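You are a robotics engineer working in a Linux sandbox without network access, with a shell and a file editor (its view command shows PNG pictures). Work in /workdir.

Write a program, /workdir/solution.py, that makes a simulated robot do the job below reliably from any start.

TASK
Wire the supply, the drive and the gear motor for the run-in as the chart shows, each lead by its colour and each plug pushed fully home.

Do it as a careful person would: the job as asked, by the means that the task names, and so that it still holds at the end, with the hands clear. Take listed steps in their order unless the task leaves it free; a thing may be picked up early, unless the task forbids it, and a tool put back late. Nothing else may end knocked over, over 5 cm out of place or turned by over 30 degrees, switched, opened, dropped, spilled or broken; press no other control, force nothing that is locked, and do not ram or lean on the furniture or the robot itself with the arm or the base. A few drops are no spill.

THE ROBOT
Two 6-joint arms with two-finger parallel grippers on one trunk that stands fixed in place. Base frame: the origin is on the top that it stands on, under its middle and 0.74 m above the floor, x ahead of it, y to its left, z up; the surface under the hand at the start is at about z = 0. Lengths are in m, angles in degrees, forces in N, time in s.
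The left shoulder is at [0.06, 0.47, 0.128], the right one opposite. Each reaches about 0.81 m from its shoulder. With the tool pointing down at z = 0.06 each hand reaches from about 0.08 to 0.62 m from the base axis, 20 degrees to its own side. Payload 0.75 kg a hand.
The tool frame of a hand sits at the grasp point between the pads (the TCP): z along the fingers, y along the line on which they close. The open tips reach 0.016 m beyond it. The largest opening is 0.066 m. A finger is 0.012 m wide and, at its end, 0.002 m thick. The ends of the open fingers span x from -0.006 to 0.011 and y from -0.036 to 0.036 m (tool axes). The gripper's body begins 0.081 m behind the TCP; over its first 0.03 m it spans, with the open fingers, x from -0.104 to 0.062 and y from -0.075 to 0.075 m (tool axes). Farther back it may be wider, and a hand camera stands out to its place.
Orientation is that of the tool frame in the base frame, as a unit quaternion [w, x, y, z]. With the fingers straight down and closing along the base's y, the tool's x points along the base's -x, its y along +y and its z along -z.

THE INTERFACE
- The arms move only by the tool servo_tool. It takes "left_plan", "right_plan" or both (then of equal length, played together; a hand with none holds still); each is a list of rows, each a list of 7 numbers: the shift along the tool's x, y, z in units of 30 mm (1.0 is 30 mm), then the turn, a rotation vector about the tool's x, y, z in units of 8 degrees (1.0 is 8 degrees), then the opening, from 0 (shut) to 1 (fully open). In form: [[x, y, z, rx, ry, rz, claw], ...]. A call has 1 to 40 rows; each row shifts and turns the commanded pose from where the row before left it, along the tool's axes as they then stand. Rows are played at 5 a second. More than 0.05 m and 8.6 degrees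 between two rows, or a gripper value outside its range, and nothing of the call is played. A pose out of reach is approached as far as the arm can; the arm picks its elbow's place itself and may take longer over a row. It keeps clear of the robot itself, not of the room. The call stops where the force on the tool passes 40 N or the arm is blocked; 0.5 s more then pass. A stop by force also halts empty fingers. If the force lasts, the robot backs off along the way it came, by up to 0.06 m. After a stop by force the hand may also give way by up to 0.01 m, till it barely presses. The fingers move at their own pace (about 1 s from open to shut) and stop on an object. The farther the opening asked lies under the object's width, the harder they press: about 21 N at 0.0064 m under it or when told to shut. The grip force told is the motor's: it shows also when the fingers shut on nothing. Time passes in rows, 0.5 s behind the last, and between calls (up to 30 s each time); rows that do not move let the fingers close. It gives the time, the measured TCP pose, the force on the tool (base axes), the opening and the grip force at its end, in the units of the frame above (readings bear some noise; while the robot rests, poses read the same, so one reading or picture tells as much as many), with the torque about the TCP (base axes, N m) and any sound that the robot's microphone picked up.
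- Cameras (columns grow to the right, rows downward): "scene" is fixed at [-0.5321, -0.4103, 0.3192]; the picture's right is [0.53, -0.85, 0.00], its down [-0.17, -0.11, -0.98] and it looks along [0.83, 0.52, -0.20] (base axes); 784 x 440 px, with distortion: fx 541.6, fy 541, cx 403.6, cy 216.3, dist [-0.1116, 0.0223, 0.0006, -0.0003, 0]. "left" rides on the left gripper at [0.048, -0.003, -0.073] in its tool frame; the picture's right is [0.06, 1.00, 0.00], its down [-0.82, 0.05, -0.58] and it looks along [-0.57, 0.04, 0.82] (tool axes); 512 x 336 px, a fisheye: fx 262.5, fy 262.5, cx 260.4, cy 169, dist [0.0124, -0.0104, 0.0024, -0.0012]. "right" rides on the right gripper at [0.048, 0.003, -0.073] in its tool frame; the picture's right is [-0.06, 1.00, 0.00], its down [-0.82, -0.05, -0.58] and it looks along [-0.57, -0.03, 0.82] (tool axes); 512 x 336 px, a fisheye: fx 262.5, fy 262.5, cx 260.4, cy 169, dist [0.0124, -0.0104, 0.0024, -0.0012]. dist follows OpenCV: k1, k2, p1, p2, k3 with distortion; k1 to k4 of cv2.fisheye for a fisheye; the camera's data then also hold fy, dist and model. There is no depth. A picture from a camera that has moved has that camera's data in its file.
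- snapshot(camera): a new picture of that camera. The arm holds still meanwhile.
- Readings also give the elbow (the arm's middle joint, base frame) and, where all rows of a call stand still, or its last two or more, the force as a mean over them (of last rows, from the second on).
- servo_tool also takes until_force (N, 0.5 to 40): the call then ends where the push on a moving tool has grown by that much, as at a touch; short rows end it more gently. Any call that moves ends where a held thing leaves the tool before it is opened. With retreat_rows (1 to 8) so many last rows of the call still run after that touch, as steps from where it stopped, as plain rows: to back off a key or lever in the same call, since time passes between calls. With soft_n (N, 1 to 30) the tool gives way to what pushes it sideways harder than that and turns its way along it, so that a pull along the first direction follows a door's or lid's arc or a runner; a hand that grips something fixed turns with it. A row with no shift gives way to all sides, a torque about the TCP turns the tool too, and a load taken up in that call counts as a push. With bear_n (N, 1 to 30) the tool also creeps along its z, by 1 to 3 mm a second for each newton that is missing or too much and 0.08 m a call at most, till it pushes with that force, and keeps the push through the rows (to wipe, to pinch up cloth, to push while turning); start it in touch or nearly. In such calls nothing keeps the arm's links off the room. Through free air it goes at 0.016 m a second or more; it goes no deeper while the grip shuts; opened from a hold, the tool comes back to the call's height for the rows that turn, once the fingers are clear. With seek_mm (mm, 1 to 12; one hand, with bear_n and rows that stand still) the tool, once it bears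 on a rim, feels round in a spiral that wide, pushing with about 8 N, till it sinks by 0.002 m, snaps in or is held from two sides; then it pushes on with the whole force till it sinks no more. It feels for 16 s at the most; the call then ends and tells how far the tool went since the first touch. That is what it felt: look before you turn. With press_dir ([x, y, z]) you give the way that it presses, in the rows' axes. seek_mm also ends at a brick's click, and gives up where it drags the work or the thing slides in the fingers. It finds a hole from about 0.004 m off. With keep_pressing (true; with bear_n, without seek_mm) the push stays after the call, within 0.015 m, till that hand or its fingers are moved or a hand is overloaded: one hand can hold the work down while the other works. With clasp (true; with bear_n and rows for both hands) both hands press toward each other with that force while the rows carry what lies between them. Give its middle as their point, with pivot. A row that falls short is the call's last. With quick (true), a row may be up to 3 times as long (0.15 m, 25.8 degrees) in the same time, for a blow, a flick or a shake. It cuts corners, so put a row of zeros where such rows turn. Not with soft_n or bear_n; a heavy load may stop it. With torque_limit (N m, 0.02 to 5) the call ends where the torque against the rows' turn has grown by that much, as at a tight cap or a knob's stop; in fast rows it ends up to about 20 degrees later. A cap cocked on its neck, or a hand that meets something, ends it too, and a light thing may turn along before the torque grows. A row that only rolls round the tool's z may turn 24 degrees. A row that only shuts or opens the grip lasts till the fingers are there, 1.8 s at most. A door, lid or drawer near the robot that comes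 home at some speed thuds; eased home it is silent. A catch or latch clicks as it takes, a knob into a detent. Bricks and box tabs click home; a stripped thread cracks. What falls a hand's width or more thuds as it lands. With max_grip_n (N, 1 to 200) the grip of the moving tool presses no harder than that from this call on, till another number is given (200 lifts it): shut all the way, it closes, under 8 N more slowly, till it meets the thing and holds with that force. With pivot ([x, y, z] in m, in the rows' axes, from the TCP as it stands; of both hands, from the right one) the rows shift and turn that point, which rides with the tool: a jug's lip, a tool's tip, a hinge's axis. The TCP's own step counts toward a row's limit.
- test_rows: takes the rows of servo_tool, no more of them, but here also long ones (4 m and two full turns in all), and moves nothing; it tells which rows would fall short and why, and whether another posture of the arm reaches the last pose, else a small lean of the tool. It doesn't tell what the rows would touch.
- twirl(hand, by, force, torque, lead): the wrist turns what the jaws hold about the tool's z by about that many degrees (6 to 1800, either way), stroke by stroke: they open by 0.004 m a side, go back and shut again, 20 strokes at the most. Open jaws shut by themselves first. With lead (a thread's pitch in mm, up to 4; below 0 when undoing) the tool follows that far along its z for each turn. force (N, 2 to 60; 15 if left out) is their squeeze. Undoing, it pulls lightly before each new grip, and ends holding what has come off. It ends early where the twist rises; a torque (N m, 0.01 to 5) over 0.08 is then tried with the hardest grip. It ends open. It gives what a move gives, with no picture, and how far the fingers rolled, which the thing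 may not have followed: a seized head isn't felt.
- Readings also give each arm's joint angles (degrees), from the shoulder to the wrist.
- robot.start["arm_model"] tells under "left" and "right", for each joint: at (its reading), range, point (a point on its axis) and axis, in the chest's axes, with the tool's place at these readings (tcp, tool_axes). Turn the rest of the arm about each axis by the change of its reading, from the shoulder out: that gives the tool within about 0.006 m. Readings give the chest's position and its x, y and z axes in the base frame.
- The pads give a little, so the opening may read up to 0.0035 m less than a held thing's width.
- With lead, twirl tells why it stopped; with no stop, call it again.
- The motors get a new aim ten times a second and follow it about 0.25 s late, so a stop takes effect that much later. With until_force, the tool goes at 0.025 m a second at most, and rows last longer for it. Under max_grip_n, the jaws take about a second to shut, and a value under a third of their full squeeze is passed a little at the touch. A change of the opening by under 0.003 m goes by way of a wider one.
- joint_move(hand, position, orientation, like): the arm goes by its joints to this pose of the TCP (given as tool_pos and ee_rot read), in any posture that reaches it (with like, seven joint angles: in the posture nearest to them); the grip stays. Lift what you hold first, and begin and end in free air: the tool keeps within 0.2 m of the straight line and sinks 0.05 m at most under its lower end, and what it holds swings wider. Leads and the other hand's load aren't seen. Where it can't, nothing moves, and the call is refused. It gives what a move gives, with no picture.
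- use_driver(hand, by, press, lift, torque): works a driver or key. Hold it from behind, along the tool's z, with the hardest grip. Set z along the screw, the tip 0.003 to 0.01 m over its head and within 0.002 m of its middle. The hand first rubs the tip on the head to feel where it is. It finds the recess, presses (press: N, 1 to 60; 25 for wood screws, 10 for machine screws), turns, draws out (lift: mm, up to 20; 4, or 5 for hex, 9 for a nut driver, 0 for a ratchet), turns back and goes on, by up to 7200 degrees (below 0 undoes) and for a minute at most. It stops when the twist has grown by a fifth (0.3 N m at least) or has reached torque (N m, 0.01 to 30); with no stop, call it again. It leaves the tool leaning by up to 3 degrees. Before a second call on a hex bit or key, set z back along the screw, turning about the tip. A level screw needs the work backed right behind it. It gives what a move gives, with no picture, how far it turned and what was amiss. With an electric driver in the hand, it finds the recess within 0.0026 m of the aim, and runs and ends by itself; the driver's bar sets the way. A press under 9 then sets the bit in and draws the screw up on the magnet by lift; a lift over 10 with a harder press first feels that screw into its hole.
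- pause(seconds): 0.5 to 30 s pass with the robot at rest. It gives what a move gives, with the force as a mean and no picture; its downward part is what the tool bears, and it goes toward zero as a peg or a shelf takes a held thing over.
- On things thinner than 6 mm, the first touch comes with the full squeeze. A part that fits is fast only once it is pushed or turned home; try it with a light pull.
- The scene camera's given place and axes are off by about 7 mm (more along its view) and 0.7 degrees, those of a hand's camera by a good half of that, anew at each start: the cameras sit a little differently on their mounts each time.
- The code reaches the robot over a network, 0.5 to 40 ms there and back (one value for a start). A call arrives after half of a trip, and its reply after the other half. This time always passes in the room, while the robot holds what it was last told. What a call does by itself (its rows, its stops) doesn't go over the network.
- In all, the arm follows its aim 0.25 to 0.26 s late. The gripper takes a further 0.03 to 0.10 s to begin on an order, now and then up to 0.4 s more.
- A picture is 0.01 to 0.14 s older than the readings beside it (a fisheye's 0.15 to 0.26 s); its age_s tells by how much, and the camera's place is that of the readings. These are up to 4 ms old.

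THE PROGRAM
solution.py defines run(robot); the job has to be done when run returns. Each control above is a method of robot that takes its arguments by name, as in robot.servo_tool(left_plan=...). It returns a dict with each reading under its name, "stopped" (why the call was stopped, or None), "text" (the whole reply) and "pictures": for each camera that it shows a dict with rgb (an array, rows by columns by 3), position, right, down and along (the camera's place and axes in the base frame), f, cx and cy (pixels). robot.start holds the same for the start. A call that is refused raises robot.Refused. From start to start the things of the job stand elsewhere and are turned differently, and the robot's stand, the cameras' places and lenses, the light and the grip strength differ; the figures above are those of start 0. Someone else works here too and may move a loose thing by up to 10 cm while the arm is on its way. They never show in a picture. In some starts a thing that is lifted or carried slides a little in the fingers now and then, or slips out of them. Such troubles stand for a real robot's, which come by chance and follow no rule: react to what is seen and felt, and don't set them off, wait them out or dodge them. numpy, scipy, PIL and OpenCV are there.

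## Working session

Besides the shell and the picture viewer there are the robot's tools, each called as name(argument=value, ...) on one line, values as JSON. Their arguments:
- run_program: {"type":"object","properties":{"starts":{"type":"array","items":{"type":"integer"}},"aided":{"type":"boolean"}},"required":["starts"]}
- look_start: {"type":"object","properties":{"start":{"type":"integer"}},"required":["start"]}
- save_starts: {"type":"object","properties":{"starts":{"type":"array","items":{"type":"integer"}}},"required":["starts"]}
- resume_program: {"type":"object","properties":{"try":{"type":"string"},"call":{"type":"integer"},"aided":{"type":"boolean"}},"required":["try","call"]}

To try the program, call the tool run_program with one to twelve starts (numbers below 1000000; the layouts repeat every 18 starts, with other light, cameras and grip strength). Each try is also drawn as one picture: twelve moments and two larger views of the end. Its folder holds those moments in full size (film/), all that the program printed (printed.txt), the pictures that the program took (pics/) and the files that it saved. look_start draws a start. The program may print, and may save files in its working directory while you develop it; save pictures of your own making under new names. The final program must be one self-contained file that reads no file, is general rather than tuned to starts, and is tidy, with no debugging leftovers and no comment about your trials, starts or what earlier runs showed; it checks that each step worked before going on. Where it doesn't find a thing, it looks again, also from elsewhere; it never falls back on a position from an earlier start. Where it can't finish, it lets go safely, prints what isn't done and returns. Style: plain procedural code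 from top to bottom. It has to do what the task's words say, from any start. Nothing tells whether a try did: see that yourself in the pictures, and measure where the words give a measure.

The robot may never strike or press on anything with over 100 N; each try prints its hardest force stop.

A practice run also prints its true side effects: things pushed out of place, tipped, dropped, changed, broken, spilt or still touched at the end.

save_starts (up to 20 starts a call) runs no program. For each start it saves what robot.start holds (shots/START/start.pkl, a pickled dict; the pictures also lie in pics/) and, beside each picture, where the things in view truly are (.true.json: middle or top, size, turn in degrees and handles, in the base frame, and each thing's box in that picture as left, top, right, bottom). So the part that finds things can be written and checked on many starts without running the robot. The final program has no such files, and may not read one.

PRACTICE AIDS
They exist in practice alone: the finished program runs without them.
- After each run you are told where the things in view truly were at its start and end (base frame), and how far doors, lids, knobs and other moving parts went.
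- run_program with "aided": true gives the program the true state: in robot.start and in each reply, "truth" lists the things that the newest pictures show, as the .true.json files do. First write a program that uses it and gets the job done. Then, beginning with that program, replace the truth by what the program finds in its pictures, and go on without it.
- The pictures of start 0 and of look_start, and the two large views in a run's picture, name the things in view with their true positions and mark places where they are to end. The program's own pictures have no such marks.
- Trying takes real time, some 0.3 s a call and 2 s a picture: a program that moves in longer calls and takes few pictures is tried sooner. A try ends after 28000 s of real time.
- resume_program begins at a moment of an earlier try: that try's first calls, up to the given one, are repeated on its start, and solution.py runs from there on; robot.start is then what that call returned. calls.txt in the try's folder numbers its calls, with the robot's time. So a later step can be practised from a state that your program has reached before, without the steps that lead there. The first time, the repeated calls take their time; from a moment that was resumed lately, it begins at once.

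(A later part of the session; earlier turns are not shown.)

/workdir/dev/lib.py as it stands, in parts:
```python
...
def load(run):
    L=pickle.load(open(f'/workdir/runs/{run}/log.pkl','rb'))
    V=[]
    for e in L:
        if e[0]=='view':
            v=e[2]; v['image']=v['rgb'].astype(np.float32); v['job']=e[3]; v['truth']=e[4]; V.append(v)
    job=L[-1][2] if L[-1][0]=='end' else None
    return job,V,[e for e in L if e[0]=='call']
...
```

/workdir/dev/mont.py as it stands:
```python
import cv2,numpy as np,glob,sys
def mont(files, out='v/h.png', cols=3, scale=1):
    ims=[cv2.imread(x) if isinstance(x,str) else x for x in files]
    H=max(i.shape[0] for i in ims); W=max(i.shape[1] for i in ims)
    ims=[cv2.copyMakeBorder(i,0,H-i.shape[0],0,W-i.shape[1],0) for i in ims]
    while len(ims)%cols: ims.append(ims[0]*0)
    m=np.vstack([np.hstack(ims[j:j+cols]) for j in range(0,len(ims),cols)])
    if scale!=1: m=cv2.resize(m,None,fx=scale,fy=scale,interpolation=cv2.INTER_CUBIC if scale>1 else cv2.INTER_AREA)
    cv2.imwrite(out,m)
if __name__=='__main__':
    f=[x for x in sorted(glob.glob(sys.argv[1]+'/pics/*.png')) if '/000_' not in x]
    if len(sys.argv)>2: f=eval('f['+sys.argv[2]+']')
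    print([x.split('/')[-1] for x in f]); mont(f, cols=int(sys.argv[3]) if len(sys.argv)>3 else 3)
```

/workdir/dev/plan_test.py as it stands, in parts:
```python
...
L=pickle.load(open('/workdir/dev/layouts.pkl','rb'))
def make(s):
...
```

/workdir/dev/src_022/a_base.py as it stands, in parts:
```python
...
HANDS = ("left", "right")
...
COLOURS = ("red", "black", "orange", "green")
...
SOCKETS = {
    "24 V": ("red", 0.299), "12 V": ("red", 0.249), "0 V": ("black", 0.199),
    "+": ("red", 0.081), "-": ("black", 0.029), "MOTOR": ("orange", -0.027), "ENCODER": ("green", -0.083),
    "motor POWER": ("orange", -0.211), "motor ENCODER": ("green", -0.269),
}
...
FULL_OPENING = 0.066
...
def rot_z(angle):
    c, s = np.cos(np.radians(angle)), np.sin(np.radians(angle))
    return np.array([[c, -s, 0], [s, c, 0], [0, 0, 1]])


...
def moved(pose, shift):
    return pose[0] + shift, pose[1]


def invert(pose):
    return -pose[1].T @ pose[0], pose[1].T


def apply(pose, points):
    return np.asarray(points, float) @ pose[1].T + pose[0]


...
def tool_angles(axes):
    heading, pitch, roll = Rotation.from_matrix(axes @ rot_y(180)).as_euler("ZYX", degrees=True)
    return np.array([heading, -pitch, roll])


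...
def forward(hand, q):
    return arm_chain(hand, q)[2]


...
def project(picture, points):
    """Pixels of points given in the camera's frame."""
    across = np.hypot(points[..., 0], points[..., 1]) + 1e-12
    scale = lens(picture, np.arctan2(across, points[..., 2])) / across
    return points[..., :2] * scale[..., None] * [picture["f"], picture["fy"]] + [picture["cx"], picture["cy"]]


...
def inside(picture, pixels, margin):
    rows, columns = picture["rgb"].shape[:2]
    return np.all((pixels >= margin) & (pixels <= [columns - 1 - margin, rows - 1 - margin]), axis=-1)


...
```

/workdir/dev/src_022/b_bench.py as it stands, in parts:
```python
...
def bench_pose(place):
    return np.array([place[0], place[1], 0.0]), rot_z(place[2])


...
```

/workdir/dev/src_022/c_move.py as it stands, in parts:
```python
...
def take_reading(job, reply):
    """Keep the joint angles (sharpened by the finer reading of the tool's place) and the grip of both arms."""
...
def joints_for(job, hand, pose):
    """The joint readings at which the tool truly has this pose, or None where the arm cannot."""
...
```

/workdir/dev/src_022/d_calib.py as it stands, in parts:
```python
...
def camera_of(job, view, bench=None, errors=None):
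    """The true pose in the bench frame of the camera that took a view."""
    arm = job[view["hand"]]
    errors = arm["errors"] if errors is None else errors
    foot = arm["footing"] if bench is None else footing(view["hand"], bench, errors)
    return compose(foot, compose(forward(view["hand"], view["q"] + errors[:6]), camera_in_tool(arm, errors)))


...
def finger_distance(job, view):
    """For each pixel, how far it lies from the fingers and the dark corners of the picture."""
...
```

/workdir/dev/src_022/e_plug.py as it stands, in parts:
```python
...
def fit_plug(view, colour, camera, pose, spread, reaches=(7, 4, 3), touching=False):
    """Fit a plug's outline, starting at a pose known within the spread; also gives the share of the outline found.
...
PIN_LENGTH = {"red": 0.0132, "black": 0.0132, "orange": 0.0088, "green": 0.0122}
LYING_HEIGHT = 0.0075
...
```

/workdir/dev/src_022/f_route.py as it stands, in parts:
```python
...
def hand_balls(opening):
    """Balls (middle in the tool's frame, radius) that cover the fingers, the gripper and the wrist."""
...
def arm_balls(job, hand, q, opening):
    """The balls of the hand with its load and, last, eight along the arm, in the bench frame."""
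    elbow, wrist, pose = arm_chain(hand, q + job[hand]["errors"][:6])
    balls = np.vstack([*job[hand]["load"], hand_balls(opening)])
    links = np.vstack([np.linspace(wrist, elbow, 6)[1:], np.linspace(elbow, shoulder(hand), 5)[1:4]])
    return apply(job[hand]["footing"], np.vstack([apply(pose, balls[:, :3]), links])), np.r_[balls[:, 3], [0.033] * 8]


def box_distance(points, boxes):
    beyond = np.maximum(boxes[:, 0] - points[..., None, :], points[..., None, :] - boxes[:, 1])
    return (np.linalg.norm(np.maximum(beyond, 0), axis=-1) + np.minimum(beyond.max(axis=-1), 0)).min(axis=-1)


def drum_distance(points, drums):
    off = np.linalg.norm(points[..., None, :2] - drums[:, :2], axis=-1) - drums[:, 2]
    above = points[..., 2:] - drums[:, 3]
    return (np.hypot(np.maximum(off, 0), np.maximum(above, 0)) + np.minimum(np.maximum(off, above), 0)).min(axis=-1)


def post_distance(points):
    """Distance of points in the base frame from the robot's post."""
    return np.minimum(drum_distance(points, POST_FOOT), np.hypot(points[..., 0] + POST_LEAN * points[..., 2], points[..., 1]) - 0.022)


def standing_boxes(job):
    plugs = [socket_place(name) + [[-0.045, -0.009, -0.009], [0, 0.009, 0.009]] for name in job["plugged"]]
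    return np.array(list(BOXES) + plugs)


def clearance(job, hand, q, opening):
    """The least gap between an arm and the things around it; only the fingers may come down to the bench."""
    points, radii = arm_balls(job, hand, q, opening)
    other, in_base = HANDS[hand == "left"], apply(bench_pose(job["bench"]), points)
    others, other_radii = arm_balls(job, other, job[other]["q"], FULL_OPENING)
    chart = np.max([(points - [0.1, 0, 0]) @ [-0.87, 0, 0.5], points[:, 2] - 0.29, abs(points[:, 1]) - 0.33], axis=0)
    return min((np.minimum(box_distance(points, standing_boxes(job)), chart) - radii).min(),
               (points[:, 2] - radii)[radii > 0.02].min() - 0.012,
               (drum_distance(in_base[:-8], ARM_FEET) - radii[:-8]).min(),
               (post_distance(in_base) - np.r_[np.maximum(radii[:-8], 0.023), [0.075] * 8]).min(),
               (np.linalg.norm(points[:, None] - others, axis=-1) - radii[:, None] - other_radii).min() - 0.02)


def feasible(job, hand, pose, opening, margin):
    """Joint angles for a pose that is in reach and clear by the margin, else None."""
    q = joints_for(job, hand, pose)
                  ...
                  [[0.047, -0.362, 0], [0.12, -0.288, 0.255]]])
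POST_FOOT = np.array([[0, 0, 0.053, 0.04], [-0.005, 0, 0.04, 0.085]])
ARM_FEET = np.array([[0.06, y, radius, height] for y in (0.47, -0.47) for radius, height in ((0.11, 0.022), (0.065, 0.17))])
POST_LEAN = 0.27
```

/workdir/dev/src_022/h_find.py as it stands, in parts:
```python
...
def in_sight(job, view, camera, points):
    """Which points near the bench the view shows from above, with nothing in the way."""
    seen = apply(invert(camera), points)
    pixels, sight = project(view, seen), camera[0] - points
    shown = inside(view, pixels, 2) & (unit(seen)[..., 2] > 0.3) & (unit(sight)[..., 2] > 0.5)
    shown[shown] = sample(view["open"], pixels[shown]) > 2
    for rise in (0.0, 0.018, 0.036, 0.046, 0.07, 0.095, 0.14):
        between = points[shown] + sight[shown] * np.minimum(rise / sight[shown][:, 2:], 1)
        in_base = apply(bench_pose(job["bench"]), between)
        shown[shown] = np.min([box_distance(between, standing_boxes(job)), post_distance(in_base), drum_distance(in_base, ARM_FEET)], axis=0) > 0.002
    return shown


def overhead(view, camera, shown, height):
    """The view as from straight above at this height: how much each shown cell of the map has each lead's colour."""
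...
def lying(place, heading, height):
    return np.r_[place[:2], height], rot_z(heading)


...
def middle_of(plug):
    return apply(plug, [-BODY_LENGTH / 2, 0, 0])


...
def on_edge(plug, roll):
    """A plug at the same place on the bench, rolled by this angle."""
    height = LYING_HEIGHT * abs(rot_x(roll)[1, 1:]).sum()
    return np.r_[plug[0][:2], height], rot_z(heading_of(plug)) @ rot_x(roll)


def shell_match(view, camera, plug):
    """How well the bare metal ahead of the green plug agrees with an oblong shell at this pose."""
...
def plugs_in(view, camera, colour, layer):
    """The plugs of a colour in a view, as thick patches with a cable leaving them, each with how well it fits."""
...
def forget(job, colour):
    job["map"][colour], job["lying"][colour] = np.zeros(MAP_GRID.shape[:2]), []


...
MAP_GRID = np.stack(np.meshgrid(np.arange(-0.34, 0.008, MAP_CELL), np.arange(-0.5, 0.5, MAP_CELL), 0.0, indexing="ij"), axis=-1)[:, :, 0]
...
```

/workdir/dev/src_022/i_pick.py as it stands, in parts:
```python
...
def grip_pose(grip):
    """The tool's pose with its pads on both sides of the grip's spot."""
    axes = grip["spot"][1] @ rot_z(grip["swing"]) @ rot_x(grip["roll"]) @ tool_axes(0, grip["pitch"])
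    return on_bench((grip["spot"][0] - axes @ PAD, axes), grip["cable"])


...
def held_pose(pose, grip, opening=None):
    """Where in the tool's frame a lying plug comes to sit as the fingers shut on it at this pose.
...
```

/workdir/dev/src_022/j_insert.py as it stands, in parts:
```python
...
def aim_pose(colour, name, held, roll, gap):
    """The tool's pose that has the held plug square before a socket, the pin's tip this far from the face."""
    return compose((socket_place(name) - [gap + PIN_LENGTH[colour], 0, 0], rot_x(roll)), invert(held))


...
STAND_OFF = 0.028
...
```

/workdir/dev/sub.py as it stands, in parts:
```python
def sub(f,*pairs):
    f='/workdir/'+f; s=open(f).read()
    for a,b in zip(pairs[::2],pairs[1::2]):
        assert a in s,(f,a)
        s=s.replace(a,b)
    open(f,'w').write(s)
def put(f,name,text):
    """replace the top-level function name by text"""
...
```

```bash
cd /workdir; export OMP_NUM_THREADS=1; python3 - <<'E'
import sys; sys.path.insert(0,'dev')
from sub import *
put('src/f_route.py','post_distance','''def robot_distance(points):
    """Distance of points in the base frame from the robot's post and from the feet of the post and the arms."""
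    post = np.hypot(points[..., 0] + POST_LEAN * (points[..., 2] - 0.085), points[..., 1]) - 0.022
    return np.minimum(post, drum_distance(points, ROBOT_FEET))
''')
put('src/f_route.py','clearance','''def clearance(job, hand, q, opening):
    """The least gap between an arm and the things around it; only the fingers may come down to the bench.

    The robot keeps clear of itself by its readings, and as if the fingers were open.
    """
    points, radii = arm_balls(job, hand, q, opening)
    other, pose, balls = HANDS[hand == "left"], forward(hand, q), hand_balls(FULL_OPENING)
    others, other_radii = arm_balls(job, other, job[other]["q"], FULL_OPENING)
    chart = np.max([(points - [0.1, 0, 0]) @ [-0.87, 0, 0.5], points[:, 2] - 0.29, abs(points[:, 1]) - 0.33], axis=0)
    return min((np.minimum(box_distance(points, standing_boxes(job)), chart) - radii).min(),
               (points[:, 2] - radii)[radii > 0.02].min() - 0.012,
               (robot_distance(apply(pose, balls[:, :3])) - balls[:, 3]).min(),
               robot_distance(apply(bench_pose(job["bench"]), points[-8:-3])).min() - 0.07,
               (np.linalg.norm(points[:, None] - others, axis=-1) - radii[:, None] - other_radii).min() - 0.02)
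''')
sub('src/f_route.py','''POST_FOOT = np.array([[0, 0, 0.053, 0.04], [-0.005, 0, 0.04, 0.085]])
ARM_FEET = np.array([[0.06, y, radius, height] for y in (0.47, -0.47) for radius, height in ((0.11, 0.022), (0.065, 0.17))])
POST_LEAN = 0.27''','''ROBOT_FEET = np.array([[0, 0, 0.057, 0.058], [-0.004, 0, 0.035, 0.085]] + [
    [x, y, radius, height] for y in (0.47, -0.47)
    for x, radius, height in ((0.07, 0.138, 0.012), (0.062, 0.112, 0.09), (0.06, 0.065, 0.17), (-0.08, 0.1, 0.06))])
POST_LEAN = 0.31''')
sub('src/h_find.py','''        in_base = apply(bench_pose(job["bench"]), between)
        shown[shown] = np.min([box_distance(between, standing_boxes(job)), post_distance(in_base), drum_distance(in_base, ARM_FEET)], axis=0) > 0.002
''','''        shown[shown] = np.minimum(box_distance(between, standing_boxes(job)), robot_distance(apply(bench_pose(job["bench"]), between))) > 0.002
''')
E
cat > /tmp/s.py <<'E'
import sys; sys.path.insert(0,'/workdir/dev')
from lib import *
import os
for run in ['022_start4','022_start15','022_start2','022_start1','021_start0','021_start1','021_start3','021_start5']:
    job,V,C=load(run); out=[]
    for v in V[16:]:
        j=v['job']; cam=camera_of(j,v); v['open']=finger_distance(j,v)
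        for t in v['truth'] or []:
            if t['name']=='green plug':
                p=apply(invert(bench_pose(j['bench'])),t['centre'])
                if np.linalg.norm(p-cam[0])<0.19 and p[2]<0.0095 and inside(v,project(v,apply(invert(cam),p)),20):
                    fits=[]
                    for h in (t['yaw']+90-j['bench'][2],t['yaw']-90-j['bench'][2]):
                        pl,sh=fit_plug(v,'green',cam,lying(p+rot_z(h)[:,0]*0.014,h,LYING_HEIGHT),[0.005,0.005,0.0003,0.1,0.5,8],(8,4,3)); fits.append((sh,on_edge(pl,0)))
                    sh,pl=max(fits,key=lambda f:f[0])
                    if sh>0.6:
                        a,b=shell_match(v,cam,pl),shell_match(v,cam,on_edge(pl,90))
                        out.append('%d:%.0fmm %.0f/%.0f'%(v['n'],1000*np.linalg.norm(p-cam[0]),a,b))
    print(run,' | '.join(out))
E
timeout 500 python3 /tmp/s.py
```

```text
022_start4 72:179mm -36/-19 | 112:157mm -30/-20 | 114:125mm -169/-160 | 145:151mm 96/56 | 147:118mm 98/48 | 179:154mm 72/92 | 181:120mm 81/118 | 467:153mm 66/90 | 469:117mm 82/106 | 718:151mm 61/86 | 720:117mm 78/117
022_start15 87:176mm -176/-202 | 94:144mm 50/53 | 156:158mm 38/33 | 177:151mm 112/71 | 179:116mm 156/103 | 210:149mm 101/123 | 214:143mm 101/122 | 220:145mm 93/113 | 222:111mm 120/161 | 252:147mm 76/92 | 276:168mm -12/-12 | 278:136mm -42/-35 | 350:145mm 137/157 | 352:115mm 71/112 | 411:181mm -38/-29 | 439:144mm 81/97 | 441:111mm 99/122
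022_start2 38:160mm 124/79 | 40:123mm 168/105 | 90:148mm 10/22 | 317:161mm 84/43 | 319:126mm 100/45
022_start1 81:156mm 162/158 | 102:172mm 23/23 | 107:163mm 62/49 | 115:137mm 104/92 | 142:161mm 25/25 | 161:183mm 50/44 | 163:145mm 155/105 | 165:111mm 226/161 | 192:143mm 121/72 | 194:110mm 158/79
021_start0 162:139mm 134/128 | 164:104mm 211/181 | 214:150mm 90/50 | 216:149mm 149/99 | 218:117mm 193/120 | 244:149mm 126/75 | 246:117mm 138/72 | 261:150mm 100/54 | 263:117mm 119/63
021_start1 38:145mm 165/108 | 40:111mm 261/176 | 65:154mm 109/67 | 67:123mm 142/80 | 82:156mm 104/89 | 84:119mm 129/124 | 97:155mm 90/81 | 99:121mm 153/109 | 457:141mm -112/-103 | 459:112mm -180/-172
021_start3 340:157mm 106/78 | 344:154mm 116/86 | 353:155mm 111/98 | 362:166mm 125/89 | 376:156mm 114/66 | 378:123mm 138/67
021_start5 38:175mm 29/35 | 40:147mm -176/-174 | 130:186mm 24/37 | 132:151mm -205/-203 | 172:187mm -80/-87 | 308:152mm 123/67 | 310:118mm 142/77 | 335:154mm 123/77 | 337:123mm 154/92 | 352:154mm 92/49 | 354:122mm -139/-58
```

```bash
cd /workdir; export OMP_NUM_THREADS=1; cat > dev/leash.py <<'E'
import numpy as np
from scipy.optimize import least_squares as LS
np.set_printoptions(precision=3,suppress=True)
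# start, place, heading, end, actual
D=[((-0.171,0.225),(-0.1,0.299,0.09),45,(-0.125,-0.129),(-0.146,0.012)),
((-0.105,-0.226),(-0.1,-0.311,0.165),-45,(-0.094,0.13),(-0.124,-0.015)),
((-0.083,-0.292),(-0.13,-0.289,0.24),-45,(-0.018,0.0565),(-0.088,-0.084)),
((-0.049,0.18),(-0.13,0.199,0.265),45,(-0.041,-0.174),(-0.054,0.041)),
((-0.067,0.273),(-0.1,0.199,0.09),45,(-0.02,-0.083),(-0.026,-0.078)),
((-0.121,0.333),(-0.07,0.339,0.215),45,(-0.116,-0.024),(-0.131,0.094)),
((-0.044,-0.214),(-0.13,-0.231,0.24),-45,(-0.086,0.137),(-0.129,0.0)),
((-0.172,0.215),(-0.07,0.299,0.265),45,(-0.205,-0.14),(-0.181,0.101)),
((-0.084,-0.278),(-0.07,-0.289,0.24),-45,(-0.1585,0.066),(-0.162,-0.048)),
((-0.071,-0.149),(-0.13,-0.291,0.19),-45,(-0.109,0.209),(-0.151,-0.003)),
((-0.175,0.225),(-0.1,0.319,0.265),45,(-0.185,-0.131),(-0.167,0.115)),
((-0.113,-0.115),(-0.1,-0.311,0.165),-45,(-0.107,0.24),(-0.149,-0.016)),
((-0.096,-0.288),(-0.13,-0.289,0.24),-45,(-0.035,0.061),(-0.117,-0.104))]
def dr(x,start,place,h,end):
    d,a,b=x; end=np.array(end); back=lambda h:d*np.array([np.cos(np.radians(h)),np.sin(np.radians(h)),0])
    for p in np.linspace(np.r_[start,0.075]-back(np.sign(h)*90),np.array(place)-back(h),8):
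        ap=end-p[:2]; n=np.linalg.norm(ap); end=p[:2]+ap/n*min(n,a+np.sqrt(max(b*b-p[2]**2,0)))
    return end
f=lambda x:np.concatenate([dr(x,*d[:4])-d[4] for d in D])
if __name__=='__main__':
    r=LS(f,[0.05,0.02,0.28],loss='soft_l1',f_scale=0.01); print(r.x); print(f(r.x).reshape(-1,2)*1000)
E
python3 dev/leash.py
```

```text
[ 0.105 -0.065  0.329]
[[  5.124 -37.239]
 [  3.381  -7.929]
 [-15.897  -4.858]
 [-74.94  -23.482]
 [  2.219   0.328]
 [  6.86  -13.065]
 [ -1.329 -13.735]
 [ 13.949  -5.266]
 [ 16.123  -5.781]
 [  7.937 -18.687]
 [-10.551  -1.227]
 [ 11.363  -3.37 ]
 [  5.429  20.892]]
```

```bash
cd /workdir; export OMP_NUM_THREADS=1; sed -i 's/post_distance(/robot_distance(/' src/i_pick.py; cat > /tmp/t.py <<'E'
import sys; sys.path.insert(0,'/workdir/dev')
from plan_test import *
for s in (2,15,8):
  job=make(s); print(job['bench'])
  for name,(colour,y) in SOCKETS.items():
    if name=='12 V': continue
    row=[]
    for pitch in (8,14,19,23,27,33):
        plug=lying(np.zeros(2),0,LYING_HEIGHT); g={"colour": colour, "plug": plug, "spot": (middle_of(plug), plug[1]), "cable": False, "swing": 0, "pitch": pitch, "roll": 0}
        held=held_pose(grip_pose(g),g); h='left' if y>0.05 else 'right'; r=[]
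        for gap,up in ((-PIN_LENGTH[colour],0),(STAND_OFF,0),(STAND_OFF,0.03)):
            q=joints_for(job,h,moved(aim_pose(colour,name,held,0,gap),[0,0,up])); r.append(-99 if q is None else round(1000*clearance(job,h,q,0.024)))
        row.append('%d: %s'%(pitch,r))
    print(name.ljust(14),*row)
job,V,C=load('022_start15')
import lib
for v in V:
    if v['n'] in (255,263):
        j=dict(v['job']); j['map']={}; j['lying']={}
        for c in COLOURS: forget(j,c)
        v['open']=finger_distance(j,v); cam=camera_of(j,v); shown=in_sight(j,v,cam,MAP_GRID+[0,0,LYING_HEIGHT]); L=overhead(v,cam,shown,LYING_HEIGHT)
        print(v['n'],[(middle_of(p),s) for p,s in plugs_in(v,cam,'black',L['black'])])
        cv2.imwrite('/workdir/v/m%d.png'%v['n'],cv2.resize(np.dstack([L['black'],L['black'],np.maximum(L['black'],L['red'])])[70:170,280:420]*255,None,fx=4,fy=4,interpolation=0))
mont(['/workdir/v/m255.png','/workdir/v/m263.png'],cols=2)
E
timeout 300 python3 /tmp/t.py
```

```text
[ 0.235 -0.056  0.   ]
24 V           8: [1, 37, 43] 14: [5, 44, 46] 19: [5, 46, 46] 23: [5, 46, 46] 27: [5, 46, 46] 33: [5, 46, 46]
0 V            8: [1, 37, 43] 14: [5, 44, 46] 19: [5, 46, 46] 23: [5, 46, 46] 27: [5, 46, 46] 33: [5, 46, 46]
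+              8: [1, 42, 45] 14: [5, 46, 46] 19: [5, 46, 46] 23: [5, 46, 46] 27: [5, 46, 46] 33: [5, 35, 46]
-              8: [1, 42, 45] 14: [5, 46, 46] 19: [5, 46, 46] 23: [5, 46, 46] 27: [5, 46, 46] 33: [5, 35, 46]
MOTOR          8: [1, 38, 41] 14: [5, 42, 42] 19: [5, 42, 42] 23: [5, 42, 42] 27: [5, 42, 42] 33: [5, 42, 42]
ENCODER        8: [1, 41, 44] 14: [5, 45, 45] 19: [5, 45, 45] 23: [5, 45, 45] 27: [5, 45, 45] 33: [5, 45, 45]
motor POWER    8: [1, 38, 41] 14: [5, 42, 42] 19: [5, 42, 42] 23: [5, 42, 42] 27: [5, 42, 42] 33: [5, 42, 42]
motor ENCODER  8: [-13, 9, 9] 14: [-10, 20, 22] 19: [-2, 17, 30] 23: [5, 13, 28] 27: [5, 10, 26] 33: [5, 5, 19]
[ 0.235 -0.065  0.   ]
24 V           8: [1, 37, 43] 14: [5, 44, 46] 19: [5, 46, 46] 23: [5, 46, 46] 27: [5, 46, 46] 33: [5, 46, 46]
0 V            8: [1, 37, 43] 14: [5, 44, 46] 19: [5, 46, 46] 23: [5, 46, 46] 27: [5, 46, 46] 33: [5, 46, 46]
+              8: [1, 42, 45] 14: [5, 46, 46] 19: [5, 46, 46] 23: [5, 46, 46] 27: [5, 45, 46] 33: [5, 34, 46]
-              8: [1, 42, 45] 14: [5, 46, 46] 19: [5, 46, 46] 23: [5, 46, 46] 27: [5, 46, 46] 33: [5, 37, 46]
MOTOR          8: [1, 38, 41] 14: [5, 42, 42] 19: [5, 42, 42] 23: [5, 42, 42] 27: [5, 42, 42] 33: [5, 42, 42]
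ENCODER        8: [1, 41, 44] 14: [5, 45, 45] 19: [5, 45, 45] 23: [5, 45, 45] 27: [5, 45, 45] 33: [5, 45, 45]
motor POWER    8: [1, 38, 41] 14: [5, 42, 42] 19: [5, 42, 42] 23: [5, 42, 42] 27: [5, 42, 42] 33: [5, 42, 42]
motor ENCODER  8: [-13, 9, 9] 14: [-10, 16, 22] 19: [-2, 12, 26] 23: [5, 9, 24] 27: [5, 6, 20] 33: [5, 1, 13]
[ 0.235 -0.073  0.   ]
24 V           8: [1, 37, 43] 14: [5, 44, 46] 19: [5, 46, 46] 23: [5, 46, 46] 27: [5, 46, 46] 33: [5, 46, 46]
0 V            8: [1, 37, 43] 14: [5, 44, 46] 19: [5, 46, 46] 23: [5, 46, 46] 27: [5, 46, 46] 33: [5, 46, 46]
+              8: [1, 42, 45] 14: [5, 46, 46] 19: [5, 46, 46] 23: [5, 46, 46] 27: [5, 44, 46] 33: [5, 33, 46]
-              8: [1, 42, 45] 14: [5, 46, 46] 19: [5, 46, 46] 23: [5, 46, 46] 27: [5, 46, 46] 33: [5, 39, 46]
MOTOR          8: [1, 38, 41] 14: [5, 42, 42] 19: [5, 42, 42] 23: [5, 42, 42] 27: [5, 42, 42] 33: [5, 42, 42]
ENCODER        8: [1, 41, 44] 14: [5, 45, 45] 19: [5, 45, 45] 23: [5, 45, 45] 27: [5, 45, 45] 33: [5, 45, 45]
motor POWER    8: [1, 38, 41] 14: [5, 42, 42] 19: [5, 42, 42] 23: [5, 42, 42] 27: [5, 41, 42] 33: [5, 37, 42]
motor ENCODER  8: [-13, 9, 9] 14: [-10, 11, 22] 19: [-2, 8, 22] 23: [5, 5, 19] 27: [5, 2, 14] 33: [5, -3, 6]
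255 [(array([-0.052, -0.111,  0.007]), np.float64(0.9444444444444444))]
263 [][ WARN:0@3.797] global loadsave.cpp:1063 imwrite_ Unsupported depth image for selected encoder is fallbacked to CV_8U.
```

```bash
cd /workdir; export OMP_NUM_THREADS=1; cat > /tmp/t.py <<'E'
import sys; sys.path.insert(0,'/workdir/dev')
from lib import *
B=hand_balls(FULL_OPENING)
for run in ['022_start4','022_start15','022_start2','022_start1','021_start0','021_start1','021_start3','021_start5']:
    job,V,C=load(run); ok=[];bad=[]
    for c in C:
        if c[2]!='servo_tool': continue
        h='left' if 'left_plan' in c[3] else 'right'; take_reading(job,c[4]); P=apply(forward(h,job[h]['q']),B[:,:3])
        d=np.array([drum_distance(P,ROBOT_FEET[k:k+1])-B[:,3] for k in range(len(ROBOT_FEET))]); k,b=np.unravel_index(d.argmin(),d.shape)
        e=(round(d.min()*1000),c[1],int(k),int(b))
        (bad if any('out of reach' in x for x in c[4]) else ok).append(e)
    print(run,job['bench'],'ok',sorted(ok)[:8],'\n      refused',bad)
E
timeout 300 python3 /tmp/t.py
```

```text
022_start4 [ 0.236 -0.06   0.563] ok [(-18, 116, 0, 10), (-17, 117, 0, 10), (-16, 104, 0, 9), (-16, 108, 0, 9), (-16, 109, 0, 9), (-13, 115, 0, 10), (-7, 113, 0, 9), (-6, 150, 6, 7)] 
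      refused [(8, 75, 0, 11), (25, 83, 0, 10), (-16, 106, 0, 9)]
022_start15 [ 0.238 -0.059 -0.119] ok [(-8, 213, 7, 8), (-5, 182, 6, 7), (-4, 181, 6, 7), (-4, 188, 6, 7), (-4, 189, 6, 7), (-4, 190, 6, 7), (-3, 215, 7, 2), (1, 180, 6, 7)] 
      refused [(1, 211, 7, 9), (-11, 217, 7, 4), (18, 266, 5, 1), (20, 268, 5, 1), (23, 270, 5, 1), (28, 272, 3, 0)]
022_start2 [ 0.232 -0.061 -0.936] ok [(-16, 249, 0, 4), (-16, 250, 0, 4), (-8, 257, 0, 4), (-8, 258, 0, 4), (-7, 245, 0, 3), (-6, 256, 0, 4), (-5, 286, 6, 8), (-4, 285, 6, 8)] 
      refused [(-16, 247, 0, 4)]
022_start1 [ 0.234 -0.059 -0.015] ok [(-11, 168, 6, 7), (-10, 167, 6, 7), (-6, 75, 0, 10), (-6, 76, 0, 10), (-6, 77, 0, 10), (-5, 166, 6, 7), (3, 73, 0, 9), (11, 164, 6, 7)] 
      refused []
021_start0 [ 0.235 -0.008  0.185] ok [(-3, 103, 0, 10), (-2, 104, 0, 10), (-2, 105, 0, 10), (3, 101, 0, 10), (4, 137, 2, 2), (4, 221, 0, 19), (5, 136, 2, 2), (5, 220, 0, 19)] 
      refused [(10, 157, 1, 2), (9, 159, 1, 2)]
021_start1 [ 0.234 -0.059 -0.037] ok [(-9, 43, 6, 7), (-8, 42, 6, 7), (-6, 41, 6, 7), (7, 288, 0, 4), (7, 361, 0, 5), (7, 362, 0, 5), (8, 289, 0, 5), (8, 290, 0, 5)] 
      refused []
021_start3 [ 0.229 -0.062 -0.517] ok [(-11, 349, 0, 0), (-11, 350, 0, 0), (-8, 42, 6, 6), (-8, 43, 6, 6), (-8, 345, 0, 0), (-7, 358, 0, 0), (-7, 359, 0, 0), (-6, 354, 0, 0)] 
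      refused [(-3, 341, 0, 0), (-11, 347, 0, 0), (-6, 356, 0, 0)]
021_start5 [ 0.236 -0.056  0.15 ] ok [(17, 312, 0, 19), (17, 360, 7, 11), (18, 313, 0, 19), (19, 311, 0, 19), (25, 283, 0, 11), (25, 284, 0, 11), (25, 285, 0, 11), (29, 362, 7, 19)] 
      refused [(56, 160, 1, 19), (56, 162, 1, 19)]
```

View /workdir/v/h.png

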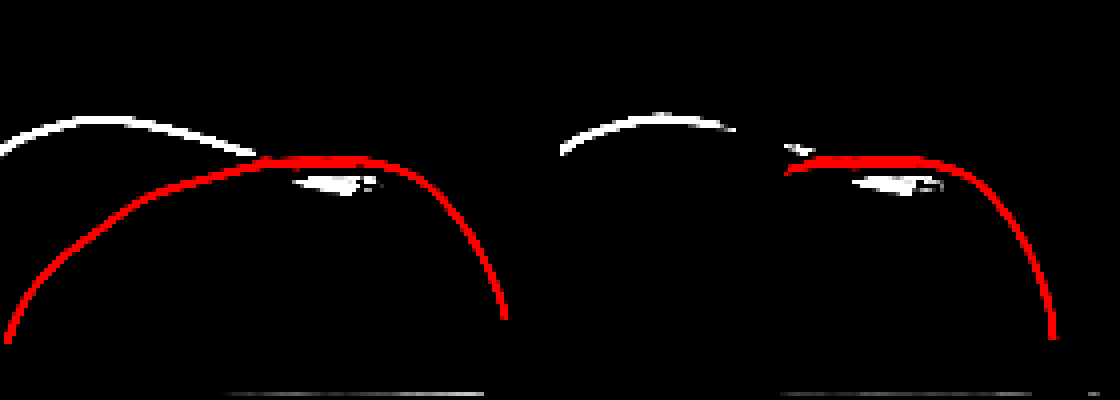

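```bash
cd /workdir; export OMP_NUM_THREADS=1; cat > /tmp/t.py <<'E'
import sys; sys.path.insert(0,'/workdir/dev')
from lib import *
for run in ['022_start4','022_start15','022_start2','022_start1','021_start0','021_start1','021_start3','021_start5']:
    job,V,C=load(run); ok=[];bad=[]
    for c in C:
        if c[2]!='servo_tool': continue
        h='left' if 'left_plan' in c[3] else 'right'; take_reading(job,c[4]); B=hand_balls(job[h]['opening']); P=apply(forward(h,job[h]['q']),B[:,:3])
        d=np.array([drum_distance(P,ROBOT_FEET[k:k+1])-B[:,3] for k in range(len(ROBOT_FEET))]); k,b=np.unravel_index(d.argmin(),d.shape)
        e=(round(d.min()*1000),c[1],int(k),int(b))
        (bad if any('out of reach' in x for x in c[4]) else ok).append(e+((round(job[h]['opening']*1000),forward(h,job[h]['q'])[0].round(3).tolist(),tool_angles(forward(h,job[h]['q'])[1]).round().tolist()) if any('out of reach' in x for x in c[4]) else ()))
    print(run,'ok',sorted(ok)[:6]); [print('      refused',b) for b in bad]
E
timeout 300 python3 /tmp/t.py
```

```text
022_start4 ok [(-2, 109, 0, 10), (-2, 149, 6, 6), (-2, 150, 6, 6), (-1, 104, 0, 10), (-1, 108, 0, 10), (0, 148, 6, 7)]
      refused (9, 75, 0, 10, 20, [0.042, 0.08, 0.016], [-92.0, 1.0, 3.0])
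      refused (26, 83, 0, 10, 20, [0.04, 0.096, 0.032], [-92.0, 1.0, 3.0])
      refused (-1, 106, 0, 10, 24, [0.084, 0.041, 0.037], [-61.0, 21.0, 2.0])
022_start15 ok [(-6, 181, 6, 7), (-5, 182, 6, 0), (-5, 190, 6, 7), (-4, 189, 6, 6), (-3, 188, 6, 6), (-2, 213, 7, 9)]
      refused (4, 211, 7, 9, 46, [0.121, -0.345, 0.064], [32.0, -5.0, -12.0])
      refused (5, 217, 7, 4, 24, [0.061, -0.328, 0.047], [161.0, -2.0, 21.0])
      refused (18, 266, 5, 1, 44, [-0.075, 0.357, 0.094], [-1.0, 15.0, 1.0])
      refused (20, 268, 5, 1, 44, [-0.078, 0.369, 0.096], [-2.0, 17.0, 1.0])
      refused (22, 270, 5, 1, 44, [-0.078, 0.374, 0.098], [-3.0, 19.0, 3.0])
      refused (28, 272, 5, 1, 44, [-0.077, 0.377, 0.103], [-3.0, 20.0, 4.0])
022_start2 ok [(-1, 351, 7, 15), (-1, 352, 7, 15), (1, 43, 0, 19), (1, 249, 0, 4), (1, 250, 0, 4), (1, 350, 7, 15)]
      refused (1, 247, 0, 4, 31, [0.09, -0.046, 0.029], [65.0, 22.0, -2.0])
022_start1 ok [(-5, 167, 6, 6), (-4, 168, 6, 6), (-2, 166, 6, 7), (8, 75, 0, 10), (8, 76, 0, 10), (13, 164, 6, 7)]
021_start0 ok [(4, 221, 0, 19), (5, 220, 0, 19), (11, 219, 0, 19), (13, 104, 0, 11), (14, 103, 0, 10), (15, 105, 1, 12)]
      refused (19, 157, 1, 3, 44, [0.076, 0.032, 0.096], [94.0, 15.0, -4.0])
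      refused (18, 159, 1, 3, 44, [0.075, 0.032, 0.095], [94.0, 14.0, -4.0])
021_start1 ok [(-5, 42, 6, 6), (-4, 43, 6, 6), (-1, 41, 6, 6), (14, 39, 6, 7), (17, 46, 7, 19), (17, 362, 1, 15)]
021_start3 ok [(-10, 43, 6, 6), (-9, 42, 6, 6), (-3, 41, 6, 0), (0, 350, 0, 3), (0, 354, 0, 0), (0, 358, 0, 3)]
      refused (5, 341, 0, 0, 28, [0.061, -0.053, 0.056], [105.0, 29.0, -7.0])
      refused (1, 347, 0, 3, 24, [0.068, -0.038, 0.04], [100.0, 23.0, 4.0])
      refused (1, 356, 0, 3, 34, [0.07, -0.035, 0.034], [108.0, 17.0, 10.0])
021_start5 ok [(17, 312, 0, 19), (18, 313, 0, 19), (19, 311, 0, 19), (21, 360, 7, 19), (29, 362, 7, 19), (29, 363, 7, 19)]
      refused (56, 160, 1, 19, 44, [0.064, 0.133, 0.091], [101.0, 17.0, -22.0])
      refused (56, 162, 1, 19, 44, [0.062, 0.13, 0.092], [101.0, 16.0, -21.0])
```

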